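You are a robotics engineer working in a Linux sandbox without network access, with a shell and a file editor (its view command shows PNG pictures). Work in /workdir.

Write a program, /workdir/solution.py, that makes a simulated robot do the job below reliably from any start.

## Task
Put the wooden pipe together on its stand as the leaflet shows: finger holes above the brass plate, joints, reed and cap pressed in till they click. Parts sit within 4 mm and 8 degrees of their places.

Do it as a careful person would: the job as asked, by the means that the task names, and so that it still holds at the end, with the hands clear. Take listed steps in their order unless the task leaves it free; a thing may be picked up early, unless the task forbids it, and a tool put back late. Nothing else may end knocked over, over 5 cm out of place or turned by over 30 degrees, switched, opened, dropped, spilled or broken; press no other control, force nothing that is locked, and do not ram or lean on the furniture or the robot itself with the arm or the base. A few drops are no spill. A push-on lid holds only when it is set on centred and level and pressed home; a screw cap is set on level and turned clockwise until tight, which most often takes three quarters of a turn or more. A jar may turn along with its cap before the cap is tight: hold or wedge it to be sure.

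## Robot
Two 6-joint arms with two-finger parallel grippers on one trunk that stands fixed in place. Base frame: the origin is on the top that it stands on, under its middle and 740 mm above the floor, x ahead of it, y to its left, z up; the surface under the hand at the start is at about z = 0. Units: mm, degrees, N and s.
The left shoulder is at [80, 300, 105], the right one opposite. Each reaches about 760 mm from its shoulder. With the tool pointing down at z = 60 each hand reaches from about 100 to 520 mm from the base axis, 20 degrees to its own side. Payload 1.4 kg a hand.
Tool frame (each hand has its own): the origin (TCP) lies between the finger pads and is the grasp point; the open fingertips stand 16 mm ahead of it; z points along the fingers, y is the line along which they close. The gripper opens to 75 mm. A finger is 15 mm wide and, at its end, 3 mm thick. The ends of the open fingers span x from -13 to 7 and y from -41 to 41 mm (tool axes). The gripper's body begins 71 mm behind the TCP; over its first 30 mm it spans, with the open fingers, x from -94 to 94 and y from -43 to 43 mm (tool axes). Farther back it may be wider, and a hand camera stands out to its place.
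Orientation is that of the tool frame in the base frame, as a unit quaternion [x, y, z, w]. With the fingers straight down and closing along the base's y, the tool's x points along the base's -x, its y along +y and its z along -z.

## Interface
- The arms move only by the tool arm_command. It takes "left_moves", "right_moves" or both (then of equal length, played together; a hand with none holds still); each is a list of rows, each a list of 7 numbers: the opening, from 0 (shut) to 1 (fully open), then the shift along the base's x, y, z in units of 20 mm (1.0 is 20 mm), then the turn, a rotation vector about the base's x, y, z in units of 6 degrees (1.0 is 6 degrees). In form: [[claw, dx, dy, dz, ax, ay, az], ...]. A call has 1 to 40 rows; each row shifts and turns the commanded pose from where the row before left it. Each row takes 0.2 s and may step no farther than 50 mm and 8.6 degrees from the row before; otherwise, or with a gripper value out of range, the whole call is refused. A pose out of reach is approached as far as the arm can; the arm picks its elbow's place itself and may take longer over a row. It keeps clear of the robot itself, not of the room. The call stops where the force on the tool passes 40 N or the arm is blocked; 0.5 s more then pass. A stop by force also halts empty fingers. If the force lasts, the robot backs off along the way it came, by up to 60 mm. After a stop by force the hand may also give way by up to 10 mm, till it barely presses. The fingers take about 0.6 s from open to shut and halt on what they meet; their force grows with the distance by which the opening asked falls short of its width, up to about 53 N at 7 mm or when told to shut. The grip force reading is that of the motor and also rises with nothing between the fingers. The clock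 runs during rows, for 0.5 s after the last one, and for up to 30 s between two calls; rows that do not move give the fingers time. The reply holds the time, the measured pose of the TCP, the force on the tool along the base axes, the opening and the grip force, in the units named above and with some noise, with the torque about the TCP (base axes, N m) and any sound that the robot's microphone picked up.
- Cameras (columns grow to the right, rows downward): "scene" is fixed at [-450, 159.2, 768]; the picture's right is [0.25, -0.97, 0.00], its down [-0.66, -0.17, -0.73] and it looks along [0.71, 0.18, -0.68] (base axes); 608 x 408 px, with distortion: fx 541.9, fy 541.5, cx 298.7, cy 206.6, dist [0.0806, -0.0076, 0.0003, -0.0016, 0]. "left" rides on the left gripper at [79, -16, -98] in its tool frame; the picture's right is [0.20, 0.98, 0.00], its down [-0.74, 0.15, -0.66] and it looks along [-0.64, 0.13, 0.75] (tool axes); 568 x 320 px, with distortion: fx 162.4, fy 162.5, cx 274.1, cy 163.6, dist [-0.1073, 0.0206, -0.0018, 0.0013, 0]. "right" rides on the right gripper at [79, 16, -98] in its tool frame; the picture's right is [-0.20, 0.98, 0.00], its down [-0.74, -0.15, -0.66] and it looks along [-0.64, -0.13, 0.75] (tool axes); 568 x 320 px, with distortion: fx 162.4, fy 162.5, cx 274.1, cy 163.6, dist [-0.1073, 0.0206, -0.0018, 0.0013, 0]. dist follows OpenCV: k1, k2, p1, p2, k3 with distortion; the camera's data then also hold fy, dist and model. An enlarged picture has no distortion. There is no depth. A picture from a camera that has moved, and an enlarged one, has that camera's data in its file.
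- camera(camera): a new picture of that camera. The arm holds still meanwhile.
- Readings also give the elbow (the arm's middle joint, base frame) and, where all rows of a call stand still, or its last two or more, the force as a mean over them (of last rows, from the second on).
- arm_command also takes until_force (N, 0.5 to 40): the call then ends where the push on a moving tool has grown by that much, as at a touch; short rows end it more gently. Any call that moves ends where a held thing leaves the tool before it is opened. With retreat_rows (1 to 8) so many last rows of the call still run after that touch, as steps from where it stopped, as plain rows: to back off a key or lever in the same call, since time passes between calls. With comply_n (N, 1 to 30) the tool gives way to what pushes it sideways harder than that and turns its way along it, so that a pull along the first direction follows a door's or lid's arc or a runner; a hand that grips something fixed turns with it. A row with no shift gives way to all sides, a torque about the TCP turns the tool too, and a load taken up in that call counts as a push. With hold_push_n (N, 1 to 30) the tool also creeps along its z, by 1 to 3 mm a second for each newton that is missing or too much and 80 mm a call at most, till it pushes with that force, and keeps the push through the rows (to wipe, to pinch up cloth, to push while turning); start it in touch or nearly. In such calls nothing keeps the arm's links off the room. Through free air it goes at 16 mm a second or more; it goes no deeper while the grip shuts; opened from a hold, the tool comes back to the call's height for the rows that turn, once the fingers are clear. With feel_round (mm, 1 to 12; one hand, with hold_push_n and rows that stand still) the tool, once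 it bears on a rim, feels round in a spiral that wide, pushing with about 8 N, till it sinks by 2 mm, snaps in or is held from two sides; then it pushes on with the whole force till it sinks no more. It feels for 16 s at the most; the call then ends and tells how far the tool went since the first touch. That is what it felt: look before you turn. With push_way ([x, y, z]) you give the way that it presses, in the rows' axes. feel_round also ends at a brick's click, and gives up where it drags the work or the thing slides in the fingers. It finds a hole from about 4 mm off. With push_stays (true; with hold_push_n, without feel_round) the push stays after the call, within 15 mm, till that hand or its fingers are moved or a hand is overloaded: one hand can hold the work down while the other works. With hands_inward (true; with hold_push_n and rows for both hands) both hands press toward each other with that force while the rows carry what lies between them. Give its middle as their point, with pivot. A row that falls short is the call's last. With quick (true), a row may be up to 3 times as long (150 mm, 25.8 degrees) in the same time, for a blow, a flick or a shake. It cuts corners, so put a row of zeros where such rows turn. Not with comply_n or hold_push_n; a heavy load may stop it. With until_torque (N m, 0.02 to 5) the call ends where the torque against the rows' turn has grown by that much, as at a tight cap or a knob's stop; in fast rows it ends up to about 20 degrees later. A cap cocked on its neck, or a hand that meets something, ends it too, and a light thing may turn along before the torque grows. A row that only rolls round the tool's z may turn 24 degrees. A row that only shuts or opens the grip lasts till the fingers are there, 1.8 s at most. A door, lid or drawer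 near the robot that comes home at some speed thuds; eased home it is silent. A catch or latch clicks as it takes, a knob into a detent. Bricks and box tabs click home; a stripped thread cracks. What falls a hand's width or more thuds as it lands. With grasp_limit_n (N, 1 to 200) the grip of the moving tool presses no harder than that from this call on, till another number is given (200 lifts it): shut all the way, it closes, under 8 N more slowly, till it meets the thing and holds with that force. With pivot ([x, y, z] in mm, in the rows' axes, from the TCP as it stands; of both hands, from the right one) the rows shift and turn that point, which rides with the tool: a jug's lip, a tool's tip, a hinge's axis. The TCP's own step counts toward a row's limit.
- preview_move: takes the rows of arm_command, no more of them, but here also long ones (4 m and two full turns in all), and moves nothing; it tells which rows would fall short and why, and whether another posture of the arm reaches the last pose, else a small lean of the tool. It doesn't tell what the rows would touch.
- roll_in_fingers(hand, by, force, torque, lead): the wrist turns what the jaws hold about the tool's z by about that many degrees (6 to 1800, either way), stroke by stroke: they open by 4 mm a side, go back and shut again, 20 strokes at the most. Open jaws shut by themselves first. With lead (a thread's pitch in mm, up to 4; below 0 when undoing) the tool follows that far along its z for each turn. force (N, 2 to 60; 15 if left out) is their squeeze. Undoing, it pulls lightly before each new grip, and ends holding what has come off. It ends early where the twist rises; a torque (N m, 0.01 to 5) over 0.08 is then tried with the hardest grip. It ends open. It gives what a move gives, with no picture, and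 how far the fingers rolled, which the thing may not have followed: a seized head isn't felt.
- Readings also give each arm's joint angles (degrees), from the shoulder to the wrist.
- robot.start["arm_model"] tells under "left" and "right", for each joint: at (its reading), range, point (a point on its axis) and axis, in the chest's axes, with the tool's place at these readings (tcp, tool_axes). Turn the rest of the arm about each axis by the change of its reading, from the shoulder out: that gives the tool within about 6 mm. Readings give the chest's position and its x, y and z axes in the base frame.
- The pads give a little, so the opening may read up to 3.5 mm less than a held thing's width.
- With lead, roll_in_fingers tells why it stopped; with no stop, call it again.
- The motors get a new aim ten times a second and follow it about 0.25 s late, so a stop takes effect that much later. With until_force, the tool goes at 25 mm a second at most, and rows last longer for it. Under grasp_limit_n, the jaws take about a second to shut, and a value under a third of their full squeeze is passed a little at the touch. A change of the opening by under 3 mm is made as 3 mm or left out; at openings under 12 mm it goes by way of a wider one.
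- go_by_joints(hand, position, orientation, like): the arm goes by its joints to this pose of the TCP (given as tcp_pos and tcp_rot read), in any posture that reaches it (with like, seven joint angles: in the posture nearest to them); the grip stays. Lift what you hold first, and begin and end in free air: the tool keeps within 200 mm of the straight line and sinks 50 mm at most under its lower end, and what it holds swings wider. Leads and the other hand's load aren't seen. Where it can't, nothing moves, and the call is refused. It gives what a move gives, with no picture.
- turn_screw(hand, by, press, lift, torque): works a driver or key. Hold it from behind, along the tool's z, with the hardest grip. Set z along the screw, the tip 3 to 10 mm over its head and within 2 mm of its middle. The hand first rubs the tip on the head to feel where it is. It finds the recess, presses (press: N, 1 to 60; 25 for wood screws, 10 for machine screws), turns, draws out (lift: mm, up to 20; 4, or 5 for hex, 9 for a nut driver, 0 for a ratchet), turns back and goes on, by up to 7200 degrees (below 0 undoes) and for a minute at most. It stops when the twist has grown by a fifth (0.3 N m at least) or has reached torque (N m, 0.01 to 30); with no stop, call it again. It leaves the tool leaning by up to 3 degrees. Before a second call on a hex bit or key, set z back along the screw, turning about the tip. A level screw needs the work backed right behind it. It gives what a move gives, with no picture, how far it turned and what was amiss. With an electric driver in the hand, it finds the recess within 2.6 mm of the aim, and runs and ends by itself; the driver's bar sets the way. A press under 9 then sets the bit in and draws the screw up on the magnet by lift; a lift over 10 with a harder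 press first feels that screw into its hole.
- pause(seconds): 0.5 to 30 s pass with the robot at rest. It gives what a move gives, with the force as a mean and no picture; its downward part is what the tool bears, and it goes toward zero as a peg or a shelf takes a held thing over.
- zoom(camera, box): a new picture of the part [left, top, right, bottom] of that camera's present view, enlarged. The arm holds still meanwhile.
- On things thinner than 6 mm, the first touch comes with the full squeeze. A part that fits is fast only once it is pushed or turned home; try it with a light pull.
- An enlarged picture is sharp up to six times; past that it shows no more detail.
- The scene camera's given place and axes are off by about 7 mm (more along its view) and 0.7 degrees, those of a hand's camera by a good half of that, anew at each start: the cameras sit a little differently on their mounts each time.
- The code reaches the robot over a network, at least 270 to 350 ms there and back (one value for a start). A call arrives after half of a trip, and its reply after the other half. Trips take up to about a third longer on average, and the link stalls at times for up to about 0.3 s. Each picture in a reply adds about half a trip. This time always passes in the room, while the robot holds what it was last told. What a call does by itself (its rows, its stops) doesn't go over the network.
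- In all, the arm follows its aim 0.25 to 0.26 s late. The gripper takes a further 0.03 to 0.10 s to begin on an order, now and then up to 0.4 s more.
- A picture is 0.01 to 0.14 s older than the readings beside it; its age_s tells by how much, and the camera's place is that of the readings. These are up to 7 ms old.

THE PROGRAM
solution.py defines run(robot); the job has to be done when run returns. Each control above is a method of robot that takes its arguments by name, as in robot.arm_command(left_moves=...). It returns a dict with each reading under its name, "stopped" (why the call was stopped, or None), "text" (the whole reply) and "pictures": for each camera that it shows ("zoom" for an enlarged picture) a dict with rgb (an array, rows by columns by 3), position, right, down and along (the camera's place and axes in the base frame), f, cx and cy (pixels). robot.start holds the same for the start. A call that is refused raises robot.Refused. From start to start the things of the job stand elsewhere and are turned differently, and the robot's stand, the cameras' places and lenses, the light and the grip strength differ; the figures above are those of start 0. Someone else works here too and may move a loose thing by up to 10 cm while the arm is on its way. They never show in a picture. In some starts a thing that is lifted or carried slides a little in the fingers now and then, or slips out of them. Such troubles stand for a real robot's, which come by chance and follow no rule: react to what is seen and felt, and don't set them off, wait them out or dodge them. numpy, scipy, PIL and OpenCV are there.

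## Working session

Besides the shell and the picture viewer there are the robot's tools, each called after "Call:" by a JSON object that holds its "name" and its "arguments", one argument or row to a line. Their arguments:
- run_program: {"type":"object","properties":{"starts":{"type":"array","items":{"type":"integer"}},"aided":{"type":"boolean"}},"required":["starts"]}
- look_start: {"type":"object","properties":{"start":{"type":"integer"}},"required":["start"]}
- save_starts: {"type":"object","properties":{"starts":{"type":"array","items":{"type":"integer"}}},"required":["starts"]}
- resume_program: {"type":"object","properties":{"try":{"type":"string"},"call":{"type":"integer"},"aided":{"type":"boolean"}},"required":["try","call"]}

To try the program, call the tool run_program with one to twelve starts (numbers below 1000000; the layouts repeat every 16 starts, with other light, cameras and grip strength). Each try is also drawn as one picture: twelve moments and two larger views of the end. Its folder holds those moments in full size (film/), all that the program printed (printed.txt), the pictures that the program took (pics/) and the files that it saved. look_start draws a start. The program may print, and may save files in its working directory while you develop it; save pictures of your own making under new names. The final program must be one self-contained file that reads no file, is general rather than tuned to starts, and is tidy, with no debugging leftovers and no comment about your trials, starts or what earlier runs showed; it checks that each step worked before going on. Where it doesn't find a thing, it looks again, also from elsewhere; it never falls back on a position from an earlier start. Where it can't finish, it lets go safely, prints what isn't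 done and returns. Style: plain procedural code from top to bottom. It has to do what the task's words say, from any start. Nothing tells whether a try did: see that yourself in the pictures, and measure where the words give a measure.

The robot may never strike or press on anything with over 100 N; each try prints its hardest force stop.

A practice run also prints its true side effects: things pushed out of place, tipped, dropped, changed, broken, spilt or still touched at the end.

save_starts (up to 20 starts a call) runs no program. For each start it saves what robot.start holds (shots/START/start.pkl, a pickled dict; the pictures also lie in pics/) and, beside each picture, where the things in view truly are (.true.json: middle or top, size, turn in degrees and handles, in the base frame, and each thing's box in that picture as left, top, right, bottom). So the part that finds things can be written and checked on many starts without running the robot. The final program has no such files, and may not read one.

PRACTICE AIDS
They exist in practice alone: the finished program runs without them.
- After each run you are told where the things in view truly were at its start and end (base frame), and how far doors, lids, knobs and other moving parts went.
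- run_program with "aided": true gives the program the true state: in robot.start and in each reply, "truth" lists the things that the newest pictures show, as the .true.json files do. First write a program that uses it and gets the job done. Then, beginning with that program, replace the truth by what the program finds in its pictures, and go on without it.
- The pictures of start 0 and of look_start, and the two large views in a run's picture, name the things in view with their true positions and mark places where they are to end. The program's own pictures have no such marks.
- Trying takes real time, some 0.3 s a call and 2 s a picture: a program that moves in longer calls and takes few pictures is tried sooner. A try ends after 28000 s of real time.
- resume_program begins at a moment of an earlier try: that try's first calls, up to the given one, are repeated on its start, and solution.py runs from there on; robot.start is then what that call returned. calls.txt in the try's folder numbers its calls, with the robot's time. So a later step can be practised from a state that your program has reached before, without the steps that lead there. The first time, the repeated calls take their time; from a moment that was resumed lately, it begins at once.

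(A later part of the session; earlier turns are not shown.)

```bash
cd /workdir; cat src/m_*.py
```

```text
# ---------------------------------------------------------------- fitting the parts

SIDE_ON = np.array([-105, -75, 75, 105])  # turns of the pipe at which the fingers get at the reed's flat sides


def height_of(w, name):
    return place_of(w, name)[2, 3] - place_of(w, STEPS[name].on)[2, 3]


def tool_for(w, name, height, yaw, aside=(0, 0)):
    return shift(*aside, 0) @ place_for(w, name, height, yaw) @ inverse(spot_of(w, name).pose)


def line_up(w, name, yaw, height):
    """Brings the held part exactly over its place."""
    on = STEPS[name].on
    for _ in range(5):
        rim = place_for(w, name, SHAPES[on].height)
        if not holding(w) or not check(w, [name, on], carry(rim, sleeve(22, -16, 26 + height - SHAPES[on].height))):
            return False
        tool = tool_for(w, name, height, yaw)
        miss = np.linalg.norm(gap(tool, true_tool(w, w.joints))[:2])
        dbg('miss', gap(tool, true_tool(w, w.joints)))  #DEV
        if not go_exactly(w, tool, 4):
            return False
        if miss < 1.5:
            break
    return miss < 4


def bear_down(w, most, depth):
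    """Pushes straight down, harder and harder, till a click, a force or a depth. The soft joints get aims to suit."""
    start, trim, clicked = true_tool(w, w.joints), solve_joints(w.aimed, w.base) - w.joints, set(w.clicked)
    goal, rest, effort = w.joints, np.clip(w.force[Z], -2, 2), torques(w, w.joints)
    for force in np.arange(2.5, 1.15 * most, 2.5):
        aimed = goal + trim + force * effort * (GIVE + FLEX)
        done = leeway(aimed) > -2 and strain(w, as_read(w, aimed)) < 0.96 and command(w, [aimed], 4)
        load = w.force[Z] - rest
        bent = w.joints - load * effort * FLEX
        sunk = start[2, 3] - true_tool(w, bent)[2, 3]
        goal = joints_for(w, shift(0, 0, -sunk) @ start)
        trim += (goal - bent) * [0.2, 0.2, 0.2, 0.6, 0.6, 0.6]
        dbg('bear', force, gap(true_tool(w, bent), start), 'F', w.force, 'w', w.opening, done, 'strain', strain(w, w.aimed))  #DEV
        if not done or w.clicked > clicked or sunk > depth or load > most + 2:
            break
    command(w, np.linspace(solve_joints(w.aimed, w.base), goal, 5)[1:], 4)
    dbg('eased', gap(true_tool(w, w.joints), start), 'F', w.force)  #DEV


def lower(w, tool):
    """Lets the hand straight down to a pose, or till the part meets something."""
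    left, lead = true_tool(w, w.joints)[2, 3] - tool[2, 3], 0.8 * lag(w)
    while left > 0.5:
        lead[2] = np.clip(0.6 * lag(w)[2], -2.5, 2.5)
        done = command(w, [joints_for(w, shift(0, 0, max(left - 3.5, 0)) @ tool)], 2, lead)
        before, left = left, true_tool(w, w.joints)[2, 3] - tool[2, 3]
        dbg('lower', gap(true_tool(w, w.joints), tool), 'F', w.force)  #DEV
        if not done or before - left < 1 or w.force[2] > 8:
            break


def ease_down(w, name, yaw, top, bottom):
    """Lowers the held part from over the height top to bottom. Where it catches, it is tried a little aside."""
    for aside in np.r_[[[0, 0]] * 2, ring(1.2, 0, 4)[:, :2], ring(2.2, 0, 6)[:, :2]]:
        if not line_up(w, name, yaw, top + 6):
            return False
        go_exactly(w, tool_for(w, name, top + 1.5, yaw, aside), 3, 0.35)
        lower(w, tool_for(w, name, bottom, yaw, aside))
        if holding(w) and height_of(w, name) > bottom + 1.5:
            bear_down(w, 3, height_of(w, name) - bottom)
        dbg('inserted', name, height_of(w, name), aside)  #DEV
        if height_of(w, name) < top - 4:
            return True
        straight(w, tool_for(w, name, top + 6, yaw), 4)
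    return False


def insert(w, name, yaw):
    """Sets the held part into or onto its place, as far as it goes lightly. The cap has to pass the reed first."""
    rule = STEPS[name]
    rim = SHAPES[rule.on].height
    if name == "cap":
        note(w, rule.on, place_of(w, rule.on), ON_PIPE)  # this high up, only the view from here is exact enough
        if not ease_down(w, name, yaw, rule.entry, rim + 6):
            return False
    return ease_down(w, name, yaw, rim, rule.seat)


def press_home(w, name):
    """Presses the held part in till it clicks."""
    if holding(w) and name not in w.clicked:
        bear_down(w, 32, height_of(w, name) - STEPS[name].seat + 4)


def leave_on_pipe(w, name):
    """Lets go of a part on the pipe. It can't be lower than its seat, however far the fingers slid."""
    height = max(STEPS[name].seat, height_of(w, name))
    note(w, name, place_for(w, name, height, yaw_of(place_of(w, name))), ON_PIPE)
    back_off(w, name)


def set_down(w, name, T):
    """Puts the held part down gently at T, on the table or in the rack."""
    if travel(w, joints_for(w, shift(0, 0, 40) @ T @ inverse(spot_of(w, name).pose))) and in_hand(w, name):
        tool = T @ inverse(spot_of(w, name).pose)
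        go_exactly(w, shift(0, 0, 22 if in_rack(T) else 6) @ tool, 5)
        lower(w, shift(0, 0, -1) @ tool)
        note(w, name, T, FALLEN)
        back_off(w, name)


def let_go(w, name):
    """Lets the held part down where it is, till it rests on something, and opens the fingers."""
    lower(w, shift(0, 0, -corners_of(w, name)[:, 2].min()) @ true_tool(w, w.joints))
    note(w, name, place_of(w, name), ON_PIPE)
    back_off(w, name)


def bring(w, name, plan):
    """Carries a part that was just taken to the pipe, or else to where it is easier to take."""
    origin, above = place_of(w, name), STEPS[name].entry + 20
    if origin[2, 2] < 0.7:
        w.faced.discard(name)  # a lying part may have rolled
    straight(w, shift(0, 0, 40) @ true_tool(w, w.joints), 6)
    if in_hand(w, name):
        if plan.relay is not None:
            set_down(w, name, plan.relay)
        elif (travel(w, joints_for(w, tool_for(w, name, above, plan.yaw))) and in_hand(w, name)
              and insert(w, name, plan.yaw)):
            grip = inverse(spot_of(w, name).pose)
            ready = name in w.faced and steady(plan.grip) and abs(facing_error(w, name, plan.yaw)) < 3
            if name == "cap" or (name == "reed" and ready and 13.5 < tip_height(grip) < 20):
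                press_home(w, name)
            leave_on_pipe(w, name)
    if in_hand(w, name):
        if on_pipe(w, name, 50):
            straight(w, shift(0, 0, max(0, above - height_of(w, name))) @ true_tool(w, w.joints), 4)
        for T in [origin, *free_places(w, name, origin)[:20]]:
            if spot_of(w, name).held and holding(w):
                set_down(w, name, T)
    if in_hand(w, name):
        let_go(w, name)
    if spot_of(w, name).held:
        print("The", name, "slipped out of the fingers.")
        forget(w, name)
        set_fingers(w, HOLDS[name].width + SPARE)


def shove(w, name):
    """Pushes a part that the fingers can't get round to where it has more room."""
    plan = plan_shove(w, name)
    if plan:
        tool, push = plan
        set_fingers(w, 0)
        if travel(w, joints_for(w, shift(0, 0, 40) @ tool)) and check(w, [name]):
            if go_exactly(w, tool, 5):
                straight(w, shift(*push) @ tool, 3, until_force=12)
                dbg('shoved', push, gap(true_tool(w, w.joints), shift(*push) @ tool), w.force)  #DEV
                note(w, name, shift(*push) @ place_of(w, name), FALLEN)
                forget(w, name)
                w.handled.add(name)
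            straight(w, shift(0, 0, 40) @ true_tool(w, w.joints), 6)
        set_fingers(w, HOLDS[name].width + SPARE)


def move_stand(w, distance):
    """Sets the stand about that much farther from the arm."""
    T, turns = place_of(w, "stand"), np.arange(-50, 51, 10)
    places = shift(*(distance * turn(Z, bearing(T[:3, 3] - w.base[:3, 3]) + turns)[:, :3, 0]).T) @ T
    gaps = room_for(w, "stand", places)
    place = places[np.argmax(np.minimum(gaps, 25) + 60 * np.cos(np.radians(turns)) - 1000 * (gaps < 6))]
    grips = grasps("stand", AZIMUTHS).reshape(-1, 4, 4)
    merit = ease(w, "stand", T, grips, 15) + ease(w, "stand", place, grips, 15) + 2 * strength(w, T @ grips)
    dbg('room', gaps, merit.max(), place)  #DEV
    if gaps.max() >= 6 and np.isfinite(merit.max()) and take(w, "stand", grips[merit.argmax()]):
        held = inverse(spot_of(w, "stand").pose)
        if straight(w, shift(0, 0, 12) @ T @ held, 3):
            go_exactly(w, shift(0, 0, 12) @ place @ held, 4)
        now = place_of(w, "stand")
        now[2, 3] = 0
        lower(w, now @ held)
        note(w, "stand", shift(*now[:3, 3]) @ turn(Z, yaw_of(now)), ON_TABLE)
        back_off(w, "stand")


def make_room(w):
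    """Makes sure where the stand is, and that the arm has room to get over the pipe; false if it is not found."""
    for _ in range(3):
        if not locate(w, "stand"):
            return False
        distance = np.linalg.norm((place_of(w, "stand") - w.base)[:2, 3])
        if distance > 235 or "stand" in w.handled:
            break
        move_stand(w, max(42, 220 - distance))
    return True


def measure_facing(w, names):
    """Looks at upright joints from round about to see which way they face; gives those whose holes showed."""
    target = np.mean([middle_of(w, name) for name in names], axis=0)
    near, yaws = bearing(w.base[:3, 3] - target), {name: [] for name in names}
    for view, side in enumerate((0, 100, -100, 50)):
        unsure = [name for name, found in yaws.items()
                  if (np.abs(wrap(np.diff(found))) > 2.5).all() and (found or view < 2 or name not in w.faced)]
        if not unsure:
            break
        azimuth = yaw_of(place_of(w, unsure[-1])) - 90 + side / 5 if unsure[-1] in w.faced else near + side
        if go_look(w, target, 140 + 30 * len(names), from_side(target, azimuth, 20)):
            for name in unsure:
                for camera in (w.hand, "scene"):
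                    pic = picture(w, corners_of(w, name, 8), camera)
                    if recheck(w, pic, name) and find_holes(w, pic, name):
                        yaws[name].append(yaw_of(place_of(w, name)))
    seen = [name for name in names if yaws[name]]
    for name in seen:
        spin_estimate(w, name, np.median(wrap(np.array(yaws[name]) - yaws[name][-1])))
    dbg('yaws', *[np.array(found) for found in yaws.values()], 'stand', yaw_of(place_of(w, "stand")))  #DEV
    return seen


def stroke(w, name, angle):
    """Turns an upright part where it stands, by the angle or by as much of it as the arm can."""
    T = place_of(w, name)
    grips = grasps(name, AZIMUTHS)
    each, merit, merits = ease(w, name, T, grips, 0, any_side=True), ease(w, name, T, grips, 0), []
    for count in range(1, int(abs(angle) // 10) + 2):
        merit = np.minimum(merit, np.roll(each, -count * int(np.sign(angle)), 0))
        merits.append(merit + min(10 * count, abs(angle)) / 40 + 1.5 * (10 * count > abs(angle) - 1))
    count, i, k = np.unravel_index(np.argmax(merits), np.shape(merits))
    angle = np.clip(angle, -10 * (count + 1), 10 * (count + 1))
    dbg('stroke', angle, np.max(merits), 'az', AZIMUTHS[i], 'tilt', np.degrees(np.arccos(-grips[0, k, 2, 2])))  #DEV
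    if not np.isfinite(np.max(merits)) or not take(w, name, grips[i, k]):
        return False
    axis = shift(*middle_of(w, name))
    start = true_tool(w, w.joints)
    tools = axis @ turn(Z, np.linspace(0, angle, int(abs(angle) / 3.5) + 3)) @ inverse(axis) @ start
    while len(tools) > 1 and not in_reach(w, joints_for(w, tools)):
        w.refused.append(joints_for(w, tools[-1]))
        tools = tools[:len(tools) * 2 // 3]
    if command(w, joints_for(w, tools), lead=0.5 * lag(w)):
        home_in(w, tools[-1])
    dbg('turned', gap(true_tool(w, w.joints), tools[-1]), 'F', w.force)  #DEV
    for other in RACKED:
        if name == "thick joint" and on_pipe(w, other):
            spin_estimate(w, other, gap(true_tool(w, w.joints), start)[5])
    note(w, name, place_of(w, name), ON_PIPE)
    back_off(w, name)
    return True


def holes_aside(w):
    """The angle from the direction of the arm to that of the thick joint's finger holes."""
    T = place_of(w, "thick joint")
    return wrap(yaw_of(T) - 90 - bearing(w.base[:3, 3] - T[:3, 3]))


def turn_aside(w, angles):
    """Turns the pipe on its peg, if need be, till its finger holes face away from the arm by one of these angles."""
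    for _ in range(3):
        excess = min(wrap(angles - holes_aside(w)), key=abs)
        if abs(excess) < 10:
            break
        stroke(w, "thick joint", excess)
        measure_facing(w, ["thick joint"])


def face(w, name):
    """Turns a joint on the pipe till its finger holes are over the plate, or the reed till its flat side is."""
    for tolerance in (2 if name in HOLES else 4) + np.r_[np.zeros(7), 1, 2, 3]:
        if name == "thick joint":
            measure_facing(w, [name])
        elif name == "slim joint":  # each of the two may turn along with the other, so both have to show
            seen = measure_facing(w, ["thick joint", name])
            if "thick joint" not in seen:
                stroke(w, "thick joint", -np.copysign(100, holes_aside(w)))
                continue
            if name not in seen:
                w.faced.discard(name)
        error = facing_error(w, name, yaw_of(place_of(w, name))) if name in w.faced else 100
        dbg('facing error', error)  #DEV
        if name == "reed":
            turn_aside(w, SIDE_ON + error / 2)
        if abs(error) < tolerance:
            return True
        stroke(w, name, error)
        if name == "reed":
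            inspect(w, name, 20)
    return False


def take_in_place(w, name):
    """Takes a part on the pipe so that the hand can press it down."""
    T, grips = place_of(w, name), grasps(name, AZIMUTHS).reshape(-1, 4, 4)
    merit = ease(w, name, T, grips, 0) + strength(w, T @ grips)
    dbg('in place', merit.max(), 'tilt', np.degrees(np.arccos(-grips[merit.argmax(), 2, 2])))  #DEV
    return np.isfinite(merit.max()) and take(w, name, grips[merit.argmax()])


def on_pipe(w, name, play=None):
    """Whether a part is thought to be upright on the pipe, no more than play above its seat."""
    if name not in STEPS or name not in w.things or STEPS[name].on not in w.things:
        return False
    T, play = place_of(w, name), play or (25 if STEPS[name].clicks else 3)
    miss = gap(T, place_for(w, name, STEPS[name].seat))
    return np.linalg.norm(miss[:2]) < 13 and -4 < miss[2] < play and T[2, 2] > 0.95


def locate(w, name):
    """Makes sure where a loose thing is, and searches for it if it has gone."""
    if name in w.things and inspect(w, name):
        return True
    if name in w.things:
        forget(w, name)
    centre = w.lost[name][:3, 3] if name in w.lost else np.mean(w.table, axis=0)
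    if name in w.handled and name in STEPS:
        seat = place_for(w, name, STEPS[name].seat + 4 * STEPS[name].clicks)
        if np.linalg.norm(centre[:2] - seat[:2, 3]) < 30:  # it may have dropped into its place
            note(w, name, seat, ON_PIPE)
            if inspect(w, name, 20) and on_pipe(w, name):
                return True
            forget(w, name)
    if name in RACKED:
        locate(w, "rack")
    for width in (120, 120, 240, 360, 480):
        search(w, SHAPES, centre, width, 14)
        if name not in w.things:
            w.handled.add(name)
        elif inspect(w, name):
            return True
        else:
            forget(w, name)
    return False


def in_rack(T):
    return T[2, 2] > 0.9 and 4 < T[2, 3] < 16


def fetch(w, name):
    """Finds a part and brings it to the pipe. In the rack it is first turned, so that it arrives facing right."""
    misses = 0
    for _ in range(14):
        if not locate(w, name) or on_pipe(w, name):
            return
        racked = name in RACKED and in_rack(place_of(w, name))
        if racked and name in HOLES:
            measure_facing(w, [name])
        if racked and name not in w.faced and stroke(w, name, 120):
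            continue
        plan = plan_carry(w, name)
        if plan and racked and plan.relay is None and name in w.faced:
            error = facing_error(w, name, plan.yaw)
            if abs(error) > 1 and stroke(w, name, error):
                continue
        if not racked and (not plan or misses == 3):
            shove(w, name)
            misses = 0
        elif plan and take(w, name, plan.grip):
            bring(w, name, plan)
        else:
            misses += 1
        if on_pipe(w, name) or (name == "bell" and not make_room(w)):
            return


def fit_part(w, name):
    """One step of the leaflet, tried till it is seen to be done."""
    w.part, clicks = name, STEPS[name].clicks
    if name in RACKED:  # the slim joint's holes will have to show
        turn_aside(w, SIDE_ON if name == "reed" else np.arange(-110, 111, 10))
    for _ in range(7):
        if not on_pipe(w, name):
            fetch(w, name)
            if not on_pipe(w, name):
                return False
        if not inspect(w, name, 20):
            if name not in w.clicked:
                forget(w, name)
            continue
        dbg('on pipe', name, gap(place_of(w, name), place_for(w, name, STEPS[name].seat))[:3], 'tilt', np.degrees(np.arccos(min(place_of(w, name)[2, 2], 1))))  #DEV
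        if on_pipe(w, name, 6 if clicks else 3) and (name in w.clicked or not clicks):
            return not clicks or face(w, "thick joint")
        w.clicked.discard(name)
        if clicks and on_pipe(w, name) and (name == "cap" or face(w, name)) and take_in_place(w, name):
            press_home(w, name)
            leave_on_pipe(w, name)
    return False


def lean_of(w):
    return (middle_of(w, "cap") - middle_of(w, "stand")) * [1, 1, 0]


def straighten(w):
    """The joints have some play: moves the top of the pipe till it is seen to stand over the peg."""
    inspect(w, "stand")
    beyond = np.zeros(3)  # the pipe springs back part of the way
    for tolerance in (2, 2.2, 2.4, 2.6, 2.8, 3, 3.4, 3.8):
        seen = inspect(w, "cap", 20)
        dbg('lean', lean_of(w), 'beyond', beyond)  #DEV
        if seen and np.linalg.norm(lean_of(w)) < tolerance:
            return True
        if seen and take_in_place(w, "cap"):
            beyond = np.clip(0.7 * beyond + 0.6 * lean_of(w), -5, 5)
            go_exactly(w, shift(*-lean_of(w) - beyond) @ true_tool(w, w.joints), 2, 0.4)
            dbg('straightened', lean_of(w), w.force)  #DEV
            go_exactly(w, shift(*-lean_of(w)) @ true_tool(w, w.joints), 2, 0.4)
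            note(w, "cap", place_of(w, "cap"), ON_PIPE)
            back_off(w, "cap")
    return False
```

```bash
cd /workdir; cat harness.py dev.py tmp/sol_light.py show.py t_over.py t_l64.py ed.py; ls runs/027_start71 runs/027_start64; ls shots | wc -l
```

```text
"development harness: traces pipe.py, logs replies, keeps snapshots and checkpoints"
import sys,pickle,time,copy,traceback,os
import numpy as np, cv2
import pipe as P
from dev import Log
from types import SimpleNamespace
np.set_printoptions(suppress=True,linewidth=250,precision=1,floatmode='fixed')
cv2.setNumThreads(1)
NAMES={'pipe stand':'stand','joint rack':'rack','pipe bell':'bell','wide ferrule':'wide ferrule','narrow ferrule':'narrow ferrule','thick pipe joint':'thick joint','slim pipe joint':'slim joint','cane reed':'reed','reed cap':'cap','leaflet':'leaflet'}
def tpose(t): return P.shift(*t['centre'])@P.turn(2,t['yaw'])@P.turn(1,t['tilt'])@P.shift(0,0,-t['size'][2]/2)
def brief(v):
    if isinstance(v,SimpleNamespace): return '' if hasattr(v,'robot') else '<pic>' if hasattr(v,'rgb') else '<ns>'
    if isinstance(v,np.ndarray): return 'T'+str(v[:3,3]) if v.shape==(4,4) else str(v) if v.size<9 else 'arr%s'%(v.shape,)
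    if isinstance(v,(float,np.floating)): return '%.2f'%v
    if isinstance(v,dict): return '{..}'
    if isinstance(v,(list,tuple)): return '['+','.join(brief(a) for a in v[:10])+']'
    if callable(v): return 'fn'
    return str(v)
class H:
    def __init__(s,robot,traced,quiet=(),checkpoints=(),base=0):
        s.R=Log(robot); s.f=open('trace.txt','w'); s.depth=0; s.snaps={}; s.w=None; s.base=base; s.t0=time.process_time(); P.dbg=s.dbg; s.known={}
        for n in traced: s.trace(n,n in quiet,n in checkpoints)
        for n in('observe','discover'): s.snap(n)
        pic=P.picture
        def picture(w,*a,**k):
            p=pic(w,*a,**k); p.index=len(s.R.items)-1; s.shot(w,p); return p
        P.picture=picture
    def now(s): return next((r['t'] for n,k,r,t in s.R.items[::-1] if 't' in r),0)
    def dbg(s,*a): print('%4d %6.1f '%(s.base+len(s.R.items)-1,s.now())+'  '*s.depth+' '.join(brief(v) for v in a),file=s.f,flush=True)
    def trace(s,name,quiet,check):
        f=getattr(P,name)
        def g(*a,**k):
            if a and isinstance(a[0],SimpleNamespace) and hasattr(a[0],'robot'): s.w=a[0]
            if check: s.check(s.w,name)
            args=','.join(x for x in [brief(v) for v in a]+['%s=%s'%(n,brief(v)) for n,v in k.items()] if x)
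            if not quiet: s.dbg(name+'('+args+')')
            s.depth+=1
            try: r=f(*a,**k)
            finally: s.depth-=1
            if quiet: s.dbg(name+'('+args+')','->',r)
            elif r is not None: s.dbg(' ->',r)
            return r
        setattr(P,name,g)
    def shot(s,w,p):
        s.snaps[p.index]=SimpleNamespace(**{k:v for k,v in vars(w).items() if k not in('robot','sightings','spots','things','random','lenses')},things={n:i for i,n in enumerate(w.things)},spots=[copy.copy(P.spot_of(w,n)) for n in w.things],sightings=[])
    def snap(s,name):
        f=getattr(P,name)
        def g(w,pic,*a,**k):
            r=f(w,pic,*a,**k); s.shot(w,pic); return r
        setattr(P,name,g)
    def check(s,w,tag=''):
        n=s.base+len(s.R.items)-1; r=w.robot; w.robot=None; pickle.dump(w,open('w_%d.pkl'%n,'wb')); w.robot=r; s.dbg('CHECKPOINT',n,tag)
    def truth(s):
        for n,k,r,t in s.R.items:
            for x in r.get('truth') or []: s.known[NAMES[x['name']]]=tpose(x)
        return s.known
    def compare(s,w):
        tr=s.truth(); names=[n for n in w.things if n in tr and n not in('leaflet',)]
        if len(names)<2: return
        a=np.array([P.carry(P.place_of(w,n),[P.SHAPES[n].middle])[0] for n in names]); b=np.array([P.carry(tr[n],[P.SHAPES[n].middle])[0] for n in names])
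        ok=np.linalg.norm(a-b,axis=1)<50
        if ok.sum()<2: ok[:]=True
        u,v=a[ok]-a[ok].mean(0),b[ok]-b[ok].mean(0); ang=np.degrees(np.arctan2((u[:,0]*v[:,1]-u[:,1]*v[:,0]).sum(),(u[:,:2]*v[:,:2]).sum()))
        A=P.shift(*b[ok].mean(0)[:2],0)@P.turn(2,ang)@P.shift(*-a[ok].mean(0)[:2],0); out=[]
        for n in P.SHAPES:
            if n not in w.things: out.append(n[:5]+' MISSING'); continue
            if n not in tr: continue
            T=A@P.place_of(w,n); m=[P.SHAPES[n].middle]; d=P.carry(T,m)[0]-P.carry(tr[n],m)[0]
            out.append('%s %.1f/%.1f t%.0f'%(n[:5],np.linalg.norm(d[:2]),d[2],np.degrees(np.arccos(np.clip(T[:3,2]@tr[n][:3,2],-1,1))))+(' y%.0f'%P.gap(T,tr[n])[5] if n in('stand','rack','leaflet','reed') else ''))
        s.dbg('VS TRUTH','|'.join(out)); return '|'.join(out)
    def close(s):
        s.dbg('END cpu %.0f'%(time.process_time()-s.t0)); s.R.save(); pickle.dump(s.snaps,open('snaps.pkl','wb'))
def resume(path,call,h):
    w=pickle.load(open('/workdir/runs/%s/w_%d.pkl'%(path,call),'rb')); w.robot=h.R; h.w=w; h.base=call; return w
_resume=resume
def resume(path,call,h):
    w=_resume(path,call,h)
    for k,v in dict(tints=np.zeros((2,len(P.TINTS),len(P.TINTS))),width=0,slipped=False).items():
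        if not hasattr(w,k): setattr(w,k,v)
    if not w.tints.any():
        for c,p in w.lenses.items():
            if c=='scene': P.read_picture(w,p,False)
        P.picture(w)
    return w
def sabotage(h,names,seed):
    "practice only: drops each of these parts once on its way, to try the recovery"
    rng=np.random.default_rng(seed); left=set(names); cmd=P.command
    def command(w,postures,*a,**opt):
        n=w.part
        if n in left and n in w.things and P.spot_of(w,n).held and sys._getframe(1).f_code.co_name=='travel' and len(postures)>3:
            left.discard(n); k=int(rng.integers(1,len(postures)-1)); cmd(w,postures[:k])
            w.claw=(w.opening+12)/75; cmd(w,postures[k:k+3]); w.claw=0; cmd(w,[w.joints]*2)
            h.dbg('DROPPED',n,k,len(postures),P.true_tool(w,w.joints)); w.slipped=True; w.aimed=w.read
            return False
        return cmd(w,postures,*a,**opt)
    P.command=command
"development helpers: logging wrapper round the robot and simple moves"
import numpy as np, pickle, time, cv2
from kin import *
class Log:
    def __init__(s,robot):
        s.r=robot; s.start=robot.start; s.Refused=robot.Refused; s.items=[('start',{},s.strip(robot.start),'')]; s.tag=''; s.n=0
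    def strip(s,r):
        o={k:v for k,v in r.items() if k not in('pictures','text')}
        o['pictures']={k:{**{a:b for a,b in p.items() if a!='rgb'},'jpg':cv2.imencode('.jpg',p['rgb'][...,::-1],[1,97,cv2.IMWRITE_JPEG_SAMPLING_FACTOR,cv2.IMWRITE_JPEG_SAMPLING_FACTOR_444])[1]} for k,p in r.get('pictures',{}).items()}
        o['text']=r.get('text')
        return o
    def __getattr__(s,name):
        def f(**k):
            if len(s.items)>1400: raise RuntimeError('too many calls')
            r=getattr(s.r,name)(**k); s.items.append((name,k,s.strip(r),s.tag)); return r
        return f
    def save(s): pickle.dump(s.items,open('log.pkl','wb'))
def load(path):
    it=pickle.load(open(path+'/log.pkl','rb'))
    for n,k,r,t in it:
        for p in r['pictures'].values(): p['rgb']=cv2.imdecode(p['jpg'],1)[...,::-1].copy()
    return it
def rd(r,h): return pose(Rot.from_quat(r[h+'_tcp_rot']).as_matrix(),r[h+'_tcp_pos'])
def project(p,X):
    d=np.atleast_2d(X)-p['position']; z=d@p['along']; x=d@p['right']/z; y=d@p['down']/z
    if 'dist' in p:
        k1,k2,p1,p2,k3=p['dist']; r2=x*x+y*y; g=1+r2*(k1+r2*(k2+r2*k3))
        x,y=x*g+2*p1*x*y+p2*(r2+2*x*x),y*g+p1*(r2+2*y*y)+2*p2*x*y
    return np.c_[p['f']*x+p['cx'],p.get('fy',p['f'])*y+p['cy']]
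class Arm:
    def __init__(s,robot,h):
        s.R=robot; s.h=h; s.side=1 if h=='left' else -1; s.last=robot.start; s.cmd=rd(s.last,h); s.claw=1
    def rows(s,Ts,**k):
        rows=[]
        for T in Ts:
            dp=T[:3,3]-s.cmd[:3,3]; dr=Rot.from_matrix(T[:3,:3]@s.cmd[:3,:3].T).as_rotvec(degrees=True)
            n=int(max(1,np.ceil(max(np.linalg.norm(dp)/k.get('step',45),np.linalg.norm(dr)/8))))
            rows+=[[s.claw,*map(float,dp/n/20),*map(float,dr/n/6)]]*n; s.cmd=T.copy()
        k.pop('step',0)
        for i in range(0,len(rows),40):
            s.last=s.R.arm_command(**{s.h+'_moves':rows[i:i+40]},**k)
            if s.last['stopped']: print('STOP',s.last['stopped']); break
        return s.last
    def joints(s,T):
        a=ik(s.cmd,s.side); b=ik(T,s.side); n=int(np.abs(b-a).max()/6)+1
        return s.rows([fk(a+(b-a)*(i+1)/n,s.side) for i in range(n)])
    def err(s):
        T=rd(s.last,s.h); return (T[:3,3]-s.cmd[:3,3]).round(1), Rot.from_matrix(T[:3,:3]@s.cmd[:3,:3].T).as_rotvec(degrees=True).round(1)
import sys; sys.path.insert(0,'/workdir')
from harness import *
TR='survey search calibrate make_room fit_part fetch locate inspect bring shove take line_up insert set_down leave_on_pipe measure_facing stroke face take_in_place press_home straighten turn_aside step_back let_go forget'.split(); Q='go_look travel observe'.split()
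def run(robot):
    h=H(robot,TR+Q,quiet=Q,checkpoints=['fit_part','face','take_in_place','make_room','straighten','shove'])
    seed=int(abs(robot.start['pictures']['scene']['position'][0])*10)
    names=[['reed'],['reed'],['slim joint'],['bell','reed'],[],[]][seed%6]; sabotage(h,names,seed); h.dbg('DROPS',names)
    try: h.check(P.run(h.R))
    except Exception: h.dbg(traceback.format_exc()); print(traceback.format_exc()[-400:])
    h.close()
"python3 show.py RUN i j k ... : overlays of the pictures with these call numbers (a-b: range)"
from t_util import *
def shots(run):
    it=load('runs/'+run); sn=pickle.load(open(f'runs/{run}/snaps.pkl','rb')); return it,sn
def get(it,sn,i):
    w=sn[i]; return w,read_picture(w,it[i][2]['pictures']['zoom'],it[i][1]['camera']!='scene')
if __name__=='__main__':
    run=sys.argv[1]; it,sn=shots(run); opt=dict(a.split('=') for a in sys.argv[2:] if '=' in a); base=int(open(f'runs/{run}/trace.txt').readline().split()[0]) if 'rel' in opt else 0
    want=[]
    for a in sys.argv[2:]:
        if '=' not in a: lo,hi=(a.split('-')*2)[:2]; want+=[i for i in sorted(sn) if int(lo)<=i+base<=int(hi)]
    ims=[]; k=float(opt.get('k',1))
    for i in want or sorted(sn):
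        w,pic=get(it,sn,i); im=draw(w,pic,[] if 'raw' in opt else None,k=max(k,1),c=(0,255,0),balls='balls' in opt); im=cv2.resize(im,None,fx=320*max(k,1)/im.shape[0],fy=320*max(k,1)/im.shape[0],interpolation=cv2.INTER_AREA); im=cv2.copyMakeBorder(im,0,0,0,max(0,int(568*max(k,1))-im.shape[1]),0)
        cv2.putText(im,str(i+base),(5,25),0,.9,(0,0,255),2); ims.append(im)
    mont(ims,'tmp/m.png',int(opt.get('c',3)),min(k,1))
"the first look on all saved starts"
from t_util import *
import glob,os,pipe
from multiprocessing import Pool
def undist(p):
    K=np.array([[p['f'],0,p['cx']],[0,p['fy'],p['cy']],[0,0,1]]); N=np.array([[p['f'],0,p['cx']],[0,p['f'],p['cy']],[0,0,1]])
    return {**p,'rgb':cv2.undistort(p['rgb'],K,np.array(p['dist']),None,N)}
def truth_of(s): return {NAMES[x['name']]:tpose(x) for k in (s%16,s) for c in('scene','left','right') for x in json.load(open(f'/workdir/shots/{k}/pics/000_{c}.true.json'))['things']}
def start_of(s):
    st=pickle.load(open(f'shots/{s}/start.pkl','rb')); st.setdefault('text',''); return st
ALL=sorted(int(f) for f in os.listdir('shots'))
def work(s):
    st=start_of(s); tr=truth_of(s); hand='left' if tr['stand'][1,3]>0 else 'right'; log=[]; pipe.dbg=lambda *a: log.append(a)
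    R=SimpleNamespace(start=st,zoom=lambda camera,box:{'pictures':{'zoom':undist(st['pictures'][camera])}})
    w=begin(R,hand); c=overview(w); res={}
    for n in('leaflet','stand','rack','bell'):
        m=[a[2] for a in log if a[0]=='seek' and a[1]==n]
        e=np.linalg.norm(middle_of(w,n)-carry(tr[n],[SHAPES[n].middle if n!='leaflet' else [0,0,133]])[0]) if n in w.things and n in tr else -1 if n in w.things else None
        res[n]=(e,m[-1] if m else 0)
    return s,res,c[1]*w.base[1,3]>0
if __name__=='__main__':
    with Pool(2) as p: R=p.map(work,ALL)
    for n in('leaflet','stand','rack','bell'):
        print(n,'found',sum(r[n][0] is not None and r[n][0]<70 for s,r,ok in R),'WRONG',[(s,round(r[n][0]),round(float(r[n][1]),2)) for s,r,ok in R if r[n][0] is not None and r[n][0]>70],'missed',sorted((s%16,s) for s,r,ok in R if r[n][0] is None) if n in('leaflet','stand') else '')
    print('wrong hand',[s for s,r,ok in R if not ok])
from show import *
import pipe
it,sn=shots('027_start64'); w,pic=get(it,sn,1); w.things={}; w.spots=[]
print([x for x in it[0][2]['truth'] if x['name']=='leaflet'])
t=[x for x in it[0][2]['truth'] if x['name']=='leaflet'][0]
T=shift(*t['centre'][:2],0)@turn(Z,t['yaw']+90); print(T[:3,3])
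C=camera_of(w,pic.joints,False); mask=free_pixels(w,pic)
ims=[]
for yaw in (0,90,180,270):
    T=shift(*t['centre'][:2],0)@turn(Z,t['yaw']+yaw); print(yaw,colour_match(pic,'leaflet',inverse(C)@T,mask))
P=proposals(w,pic,'leaflet',STANDING,np.array([300,0,0]),750,mask)
for T in P:
    f=fit_outline(w,pic,'leaflet',*expect(w,pic,new_spot('leaflet',T,[16,16,.5,.5,.5,10])),farthest=12)
    print(T[:2,3],yaw_of(T),'%.2f'%colour_match(pic,'leaflet',inverse(C)@T,mask), f and '%.2f %.2f %.2f'%(f.score,f.grain,f.share), f and (C@f.seen)[:3,3])
m=colour_maps(pic); k=3
a=cv2.resize(pic.rgb[...,::-1],None,fx=k,fy=k,interpolation=cv2.INTER_CUBIC); a=draw(w,pic,['leaflet'],k=k,im=a,seen=inverse(C)@P[0])
b=cv2.resize(np.dstack([m['white'],m['white'],m['table']])*255,None,fx=k,fy=k).astype(np.uint8)
cv2.imwrite('tmp/m.png',np.hstack([a[150:850,700:1500],b[150:850,700:1500]]))
def sub(p,a,b):
    import glob
    p=glob.glob('/workdir/src/'+p+'*.py')[0]; s=open(p).read(); assert s.count(a)==1,(p,s.count(a),a); open(p,'w').write(s.replace(a,b))
def func(p,name,new):
    "replace a top-level function"
    import glob,re
    p=glob.glob('/workdir/src/'+p+'*.py')[0]; s=open(p).read().rstrip('\n')+'\n'; m=re.search(r'^def '+name+r'\(.*?(?=^\S|\Z)',s,re.S|re.M); assert m,name
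    s=s[:m.start()]+(new.strip('\n')+'\n\n\n' if new.strip() else '')+s[m.end():]; open(p,'w').write(s.rstrip('\n')+'\n')
runs/027_start64:
calls.txt
film.png
log.pkl
printed.txt
snaps.pkl
solution.py
trace.txt
w_95.pkl

runs/027_start71:
calls.txt
film.png
log.pkl
printed.txt
snaps.pkl
solution.py
trace.txt
w_1073.pkl
w_154.pkl
w_201.pkl
w_248.pkl
w_292.pkl
w_318.pkl
w_326.pkl
w_398.pkl
w_543.pkl
w_57.pkl
w_63.pkl
w_670.pkl
w_699.pkl
w_709.pkl
w_737.pkl
w_770.pkl
w_849.pkl
w_85.pkl
w_881.pkl
116
```

```bash
cd /workdir; cat runs/027_start71/printed.txt | cut -c1-200; awk '$1>=881' runs/027_start71/trace.txt | grep -v "recheck\|travel(\|lower\| bear \|go_look\|observe" | cut -c1-190 | head -150
```

```text
The bell slipped out of the fingers.
The narrow ferrule slipped out of the fingers.
The slim joint slipped out of the fingers.
The cap slipped out of the fingers.
Not done: cap.
 881 1293.8       holes thick joint 212 0.01 0.51 3
 881 1293.8       yaws [] stand 117.85
 881 1293.8      -> []
 881 1293.8     facing error -0.05
 881 1293.8    -> True
 881 1293.8  -> True
 881 1293.8 CHECKPOINT 881 fit_part
 881 1293.8 fit_part(cap)
 881 1293.8   fetch(cap)
 881 1293.8     locate(cap)
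 881 1293.8       inspect(cap)
 887 1308.3         twins cap 4.38 3.08
 887 1308.3        -> True
 887 1308.3      -> True
 887 1308.3     plan cap -2.55 pick -0.62 put -1.93 spin -0.00 az 255 tilt 82.50 roll 0 h [34 -2  8  0] feasible 56 153
 887 1308.3     take(cap,T[-8.2  0.0 33.1])
 896 1323.8       gripped 23.00 [ 0.2  0.6  0.2 -0.1 -0.2 -0.3]
 896 1323.8      -> True
 896 1323.8     bring(cap,<ns>)
 897 1326.2       TEXT stopped in row 7 (right hand): the held thing left the tool; the commanded pose is now the measured one
 897 1326.2       forget(cap)
 898 1327.8     locate(cap)
 898 1327.8       search({..},[ 240.8 -241.4   -0.1],120,14)
 901 1330.1         seek cap 1.29 0.56 0.45 0.40 0.96 T[ 135.7 -230.7   12.0]
 901 1330.1         seek cap 1.05 0.51 0.37 0.25 1.00 T[ 330.0 -236.7   34.0]
 904 1341.4         seek cap 1.15 0.44 0.36 0.50 1.00 T[  66.6 -217.7   12.0]
 904 1341.4         seek cap 1.45 0.74 0.53 0.27 1.00 T[ 291.9 -191.7   34.0]
 904 1341.4        -> True
 904 1341.4       inspect(cap)
 913 1353.8        -> False
 913 1353.8       forget(cap)
 913 1353.8       search({..},[ 240.8 -241.4   -0.1],120,14)
 916 1357.2         seek cap 1.06 0.44 0.35 0.39 0.81 T[ 116.1 -223.0   12.0]
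 916 1357.2         seek cap 1.02 0.54 0.31 0.24 0.91 T[ 337.6 -169.4   34.0]
 919 1361.8         seek cap 1.08 0.50 0.28 0.44 1.00 T[  89.7 -230.5   12.0]
 919 1361.8         seek cap 0.51 0.31 0.04 0.24 0.81 T[ 405.4 -277.1   34.0]
 922 1371.2         seek cap 1.33 0.72 0.42 0.27 0.94 T[ 401.6 -140.7   34.0]
 922 1371.2        -> True
 922 1371.2       inspect(cap)
 931 1385.2        -> False
 931 1385.2       forget(cap)
 931 1385.2       search({..},[ 240.8 -241.4   -0.1],240,14)
 934 1388.7         seek cap 1.08 0.48 0.27 0.48 1.00 T[ 117.7 -222.4   12.0]
 934 1388.7         seek cap 0.88 0.48 0.26 0.19 1.00 T[ 314.7 -214.8   34.0]
 937 1394.5         seek cap 0.80 0.31 0.21 0.41 1.00 T[ 130.8 -267.4    0.0]
 937 1394.5         seek cap 0.87 0.37 0.14 0.51 1.00 T[ 420.1 -239.2   34.0]
 940 1402.9         seek cap 0.79 0.41 0.34 0.06 1.00 T[ 387.9 -142.2   34.0]
 943 1408.0         seek cap 0.74 0.32 0.13 0.41 1.00 T[-78.5  86.4  12.0]
 943 1408.0         askew cap 1.57 0.68 0.47 0.60 0.83 T[ 71.2 190.6  11.8]
 946 1420.4         seek cap 1.00 0.50 0.34 0.22 1.00 T[ 100.4 -392.3    0.0]
 946 1420.4         askew cap 1.00 0.39 0.33 0.41 1.00 T[ 100.1 -398.1   27.0]
 949 1431.0         seek cap 0.91 0.49 0.27 0.21 1.00 T[ 354.7 -274.7   34.0]
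 949 1431.0         askew cap 1.38 0.74 0.46 0.25 0.98 T[ 444.3 -221.1   16.3]
 952 1441.2         seek cap 0.46 0.26 0.02 0.25 0.82 T[428.0 221.0   0.0]
 952 1441.2         seek cap 0.98 0.56 0.35 0.09 1.00 T[ 398.6 -174.9   34.0]
 952 1441.2         askew cap 1.25 0.61 0.45 0.27 0.92 T[ 372.8 -139.2   56.9]
 957 1469.0         seek cap 0.71 0.44 0.19 0.13 0.90 T[-333.2   65.2   12.0]
 957 1469.0         askew cap 1.64 0.87 0.61 0.24 1.00 T[-259.5   61.8   21.7]
 961 1497.3         seek cap 0.41 0.28 -0.02 0.21 0.82 T[ 382.3 -154.2   22.0]
 961 1497.3         askew cap 1.18 0.59 0.39 0.29 0.88 T[ 423.3 -234.0   16.4]
 968 1529.0         seek cap 0.33 0.18 -0.01 0.24 0.84 T[406.0 233.6   0.0]
 968 1529.0         askew cap 0.74 0.39 0.19 0.24 1.00 T[384.5 225.3  55.5]
 971 1536.1         seek cap 0.57 0.37 0.19 0.00 1.00 T[356.2 -49.1  12.0]
 971 1536.1         seek cap 0.72 0.29 0.19 0.33 0.96 T[ 393.9 -166.4   22.0]
 971 1536.1         askew cap 1.10 0.53 0.37 0.30 0.81 T[ 530.7 -192.6    4.1]
 974 1541.5         seek cap 1.42 0.75 0.48 0.27 0.87 T[ 296.4 -205.5   34.0]
 974 1541.5        -> True
 974 1541.5       inspect(cap)
 984 1571.2        -> False
 984 1571.2       forget(cap)
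 984 1571.2       search({..},[ 240.8 -241.4   -0.1],360,14)
 987 1574.5         seek cap 0.88 0.41 0.25 0.31 0.96 T[ 338.0 -159.4   22.0]
 990 1579.9         seek cap 0.81 0.36 0.17 0.40 1.00 T[ 127.5 -224.1    0.0]
 993 1589.5         seek cap 1.18 0.54 0.35 0.41 0.83 T[  21.1 -386.4    0.0]
 998 1611.5         seek cap 0.66 0.31 0.22 0.19 1.00 T[  59.4 -232.7    0.0]
 998 1611.5         askew cap 1.21 0.66 0.42 0.18 0.81 T[-25.9  10.0   6.5]
1002 1629.1         seek cap 1.06 0.48 0.36 0.33 1.00 T[ 432.9 -228.2   34.0]
1002 1629.1         askew cap 1.14 0.53 0.38 0.33 0.90 T[ 434.4 -226.5   35.8]
1005 1642.2         seek cap 0.22 0.15 -0.03 0.16 0.86 T[ 345.4 -667.9    0.0]
1005 1642.2         askew cap 0.72 0.47 0.26 0.00 1.00 T[ 382.9 -688.7    2.9]
1008 1652.8         seek cap 0.93 0.45 0.34 0.19 1.00 T[ 376.1 -128.2   34.0]
1008 1652.8         askew cap 1.05 0.51 0.33 0.30 0.80 T[ 372.9 -138.7   55.4]
1011 1663.3         seek cap 1.02 0.45 0.36 0.31 1.00 T[ 69.7 203.8  12.0]
1011 1663.3         askew cap 1.42 0.69 0.51 0.32 1.00 T[ 81.5 202.0  39.7]
1014 1672.8         seek cap 0.68 0.31 0.15 0.30 1.00 T[ 409.4 -128.2   34.0]
1014 1672.8         askew cap 0.99 0.63 0.32 0.05 0.85 T[ 516.7 -179.0    2.9]
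1017 1679.7         seek cap 1.09 0.47 0.33 0.42 1.00 T[ 73.4 198.3  12.0]
1017 1679.7         askew cap 1.27 0.52 0.36 0.55 1.00 T[108.9 159.0  45.1]
1020 1685.5         seek cap 0.79 0.48 0.30 0.00 0.82 T[ 318.6 -167.3    0.0]
1020 1685.5         seek cap 0.91 0.44 0.27 0.30 0.99 T[ 352.6 -152.8   22.0]
1020 1685.5         askew cap 1.18 0.64 0.39 0.22 1.00 T[ 287.7 -174.3   28.4]
1023 1699.0         seek cap 1.25 0.56 0.36 0.48 1.00 T[ 340.6 -694.3   12.0]
1023 1699.0         askew cap 1.11 0.47 0.29 0.49 1.00 T[ 286.6 -657.9   38.8]
1026 1709.7         seek cap 0.41 0.25 0.00 0.23 0.97 T[405.0 233.1   0.0]
1026 1709.7         askew cap 0.97 0.50 0.20 0.39 1.00 T[411.1 243.6  13.5]
1026 1709.7        -> False
1026 1709.7       search({..},[ 240.8 -241.4   -0.1],480,14)
1029 1720.3         seek cap 0.42 0.33 0.10 0.01 1.00 T[ 289.7 -202.7    0.0]
1029 1720.3         seek cap 0.90 0.48 0.23 0.26 0.80 T[ 328.2 -177.5   34.0]
1029 1720.3         seek cap 0.77 0.48 0.29 0.01 1.00 T[ 498.1 -471.5   36.0]
1032 1725.6         seek cap 0.60 0.31 0.07 0.31 0.85 T[ 200.2 -535.1    0.0]
1032 1725.6         seek cap 0.96 0.43 0.19 0.48 0.88 T[ 320.2 -198.6   34.0]
1038 1738.5         askew cap 0.98 0.49 0.27 0.31 1.00 T[429.6 241.2  28.4]
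1042 1752.0         seek cap 0.36 0.19 0.05 0.16 1.00 T[  65.4 -416.4    0.0]
1042 1752.0         askew cap 0.55 0.32 0.14 0.12 0.83 T[  31.0 -409.0   35.0]
1047 1777.5         seek cap 0.93 0.44 0.24 0.36 1.00 T[-105.8 -228.3    0.0]
1047 1777.5         askew cap 0.99 0.35 0.18 0.64 0.85 T[  36.1 -235.6   46.2]
1050 1791.3         seek cap 1.24 0.64 0.46 0.20 0.92 T[328.3   6.2  12.0]
1050 1791.3         askew cap 1.22 0.63 0.42 0.24 0.99 T[321.3  12.5  27.7]
1053 1801.2         seek cap 0.54 0.32 0.22 0.00 1.00 T[ 459.5 -162.1   12.0]
1053 1801.2         askew cap 1.08 0.62 0.31 0.21 1.00 T[ 531.2 -211.5   27.5]
1056 1809.8         seek cap 0.56 0.30 0.26 0.00 1.00 T[ 508.6 -476.4   24.0]
1056 1809.8         askew cap 0.65 0.31 0.34 0.01 1.00 T[ 510.0 -495.5   44.1]
1059 1818.7         seek cap 1.07 0.46 0.31 0.44 1.00 T[ 72.2 201.3  12.0]
1059 1818.7         askew cap 1.16 0.55 0.37 0.35 1.00 T[ 79.2 187.7   9.7]
1062 1826.2         seek cap 0.76 0.41 0.32 0.04 1.00 T[ 330.2 -137.5   34.0]
1062 1826.2         askew cap 1.16 0.59 0.45 0.18 1.00 T[ 386.5 -126.1   47.1]
1065 1832.8         seek cap 0.91 0.35 0.34 0.31 0.80 T[ 367.5 -149.3   22.0]
1065 1832.8         askew cap 1.13 0.49 0.37 0.39 0.90 T[ 370.8 -145.7   60.3]
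1068 1840.7         seek cap 0.62 0.37 0.26 0.00 0.86 T[ 510.1 -218.2   12.0]
1068 1840.7         askew cap 0.66 0.29 0.17 0.29 0.85 T[ 606.7 -271.1   60.4]
1071 1849.3         seek cap 0.37 0.28 -0.04 0.19 1.00 T[414.9 223.1   0.0]
1071 1849.3         askew cap 0.95 0.50 0.26 0.27 0.84 T[ 517.8 -209.1   51.7]
1071 1849.3        -> False
1071 1849.3      -> False
1071 1849.3  -> False
1071 1849.3 step_back()
1073 1853.9 CHECKPOINT 1073 
1073 1853.9 END cpu 245
```

```bash
cd /workdir; cat t_slip.py | head -40; OMP_NUM_THREADS=1 python3 t_slip.py 027 2>&1 | tail -40 | cut -c1-200
```

```text
from t_util import *
import glob
for run in sorted([r for a in sys.argv[1:] for r in glob.glob('runs/%s_*'%a)],key=lambda r:int(r.split('start')[1])):
    try: it=pickle.load(open(run+'/log.pkl','rb'))
    except: continue
    k={}; rel=None; lifts=0
    for i,(n,a,r,t) in enumerate(it):
        tr={NAMES[x['name']]:x for x in r.get('truth') or []}; k.update(tr)
        if 'reed' in tr and 'slim joint' in tr: rel=wrap(tr['reed']['yaw']-tr['slim joint']['yaw'],180)
        if n=='arm_command' and 'grasp_limit_n' in a: tg=r['t']; h=[x for x in a if x.endswith('_moves')][0][:-6]; pg=np.array(r[h+'_tcp_pos']); lifts+=1; wd=r[h+'_width']
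        if 'left the tool' in (r.get('text') or ''):
            row=int(r['text'].split('stopped in row ')[1].split()[0]); R=np.array(a[h+'_moves']); p=np.array(r[h+'_tcp_pos'])
            print('  ',run[5:],'call',i,'grip#',lifts,'w',wd,'t-since-grip %.1f'%(r['t']-tg),'row',row,'/',len(R),'from',pg,'at',p,'v %.0f mm/s %.0f deg/s'%(np.linalg.norm(R[row-1,1:4])*100,np.linalg.norm(R[row-1,4:])*30),'thud' in r['text'])
    print(run[5:],'reed-slim yaw',rel,'grips',lifts)
027_start60 reed-slim yaw 2.0 grips 12
027_start61 reed-slim yaw 1.0 grips 14
   027_start62 call 402 grip# 9 w 27.1 t-since-grip 5.8 row 8 / 18 from [ 266.8 -359.1   18.0] at [ 355.0 -306.1  146.5] v 134 mm/s 16 deg/s False
027_start62 reed-slim yaw 0.0 grips 22
027_start63 reed-slim yaw -1.0 grips 19
027_start64 reed-slim yaw 35.0 grips 0
027_start65 reed-slim yaw 35.0 grips 1
027_start66 reed-slim yaw -1.0 grips 24
027_start67 reed-slim yaw 3.0 grips 20
027_start68 reed-slim yaw 2.0 grips 13
027_start70 reed-slim yaw 0.0 grips 29
   027_start71 call 84 grip# 1 w 32.5 t-since-grip 5.6 row 4 / 11 from [ 287.9 -373.2   44.0] at [ 327.0 -330.3  136.9] v 116 mm/s 18 deg/s False
   027_start71 call 346 grip# 7 w 27.4 t-since-grip 6.4 row 6 / 17 from [ 343.4 -519.8   16.3] at [ 386.4 -419.4  129.3] v 159 mm/s 20 deg/s False
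   027_start71 call 897 grip# 23 w 23.0 t-since-grip 2.4 row 7 / 7 from [ 221.6 -263.2   21.9] at [ 223.0 -263.8   61.6] v 29 mm/s 0 deg/s False
027_start71 reed-slim yaw 0.0 grips 23
```

```bash
cd /workdir; OMP_NUM_THREADS=1 python3 show.py 027_start71 901 904 916 919 934 990 c=3 k=1 raw=1
```

```text
(no output)
```

View /workdir/tmp/m.png

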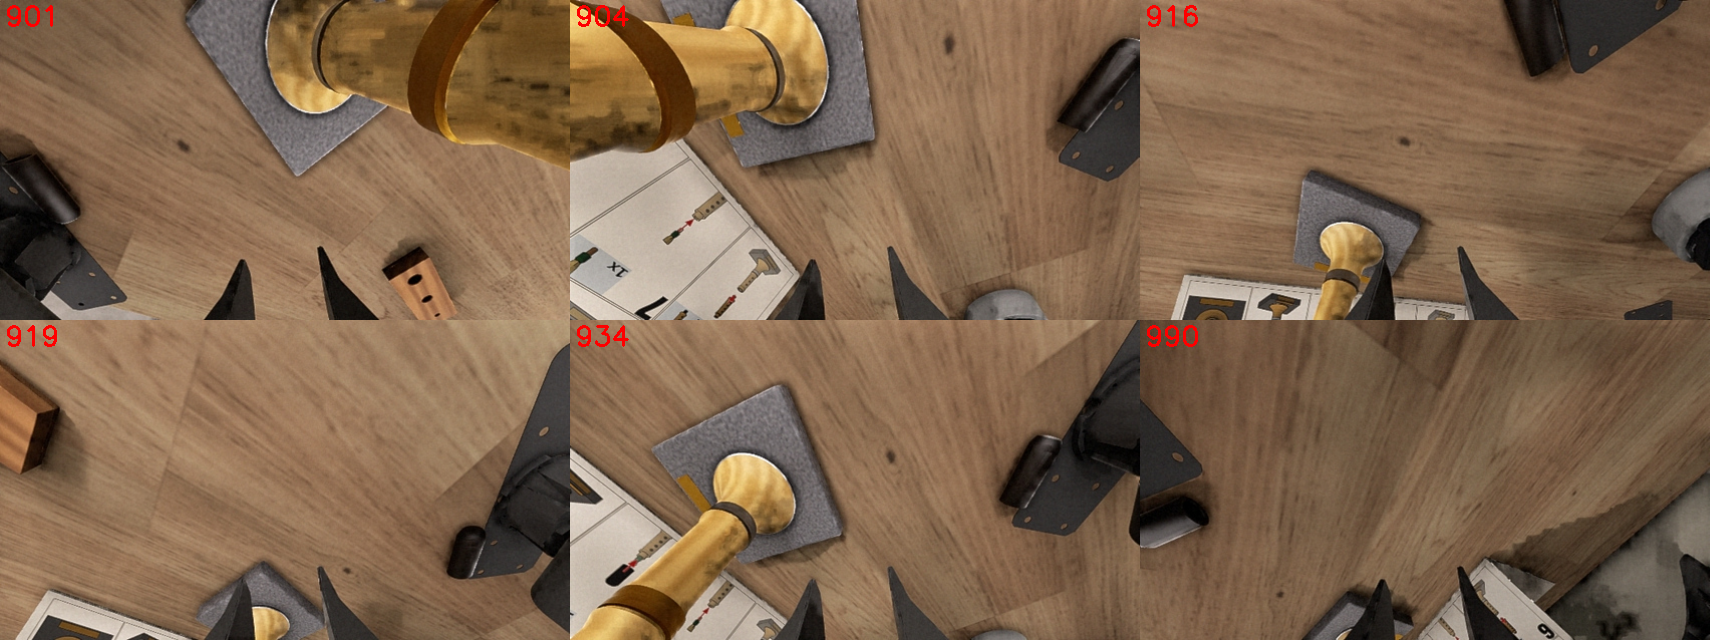

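Call:
{"name": "save_starts", "arguments": {
  "starts": [60,61,62,63,64,65,66,67,68,69,70,71]
}}

```text
shots/60: start.pkl, pics/000_scene.true.json, pics/000_right.true.json, pics/000_left.true.json
shots/61: start.pkl, pics/000_scene.true.json, pics/000_right.true.json, pics/000_left.true.json
shots/62: start.pkl, pics/000_scene.true.json, pics/000_right.true.json, pics/000_left.true.json
shots/63: start.pkl, pics/000_scene.true.json, pics/000_right.true.json, pics/000_left.true.json
shots/64: start.pkl, pics/000_scene.true.json, pics/000_right.true.json, pics/000_left.true.json
shots/65: start.pkl, pics/000_scene.true.json, pics/000_right.true.json, pics/000_left.true.json
shots/66: start.pkl, pics/000_scene.true.json, pics/000_right.true.json, pics/000_left.true.json
shots/67: start.pkl, pics/000_scene.true.json, pics/000_right.true.json, pics/000_left.true.json
shots/68: start.pkl, pics/000_scene.true.json, pics/000_right.true.json, pics/000_left.true.json
shots/69: start.pkl, pics/000_scene.true.json, pics/000_right.true.json, pics/000_left.true.json
shots/70: start.pkl, pics/000_scene.true.json, pics/000_right.true.json, pics/000_left.true.json
shots/71: start.pkl, pics/000_scene.true.json, pics/000_right.true.json, pics/000_left.true.json
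```

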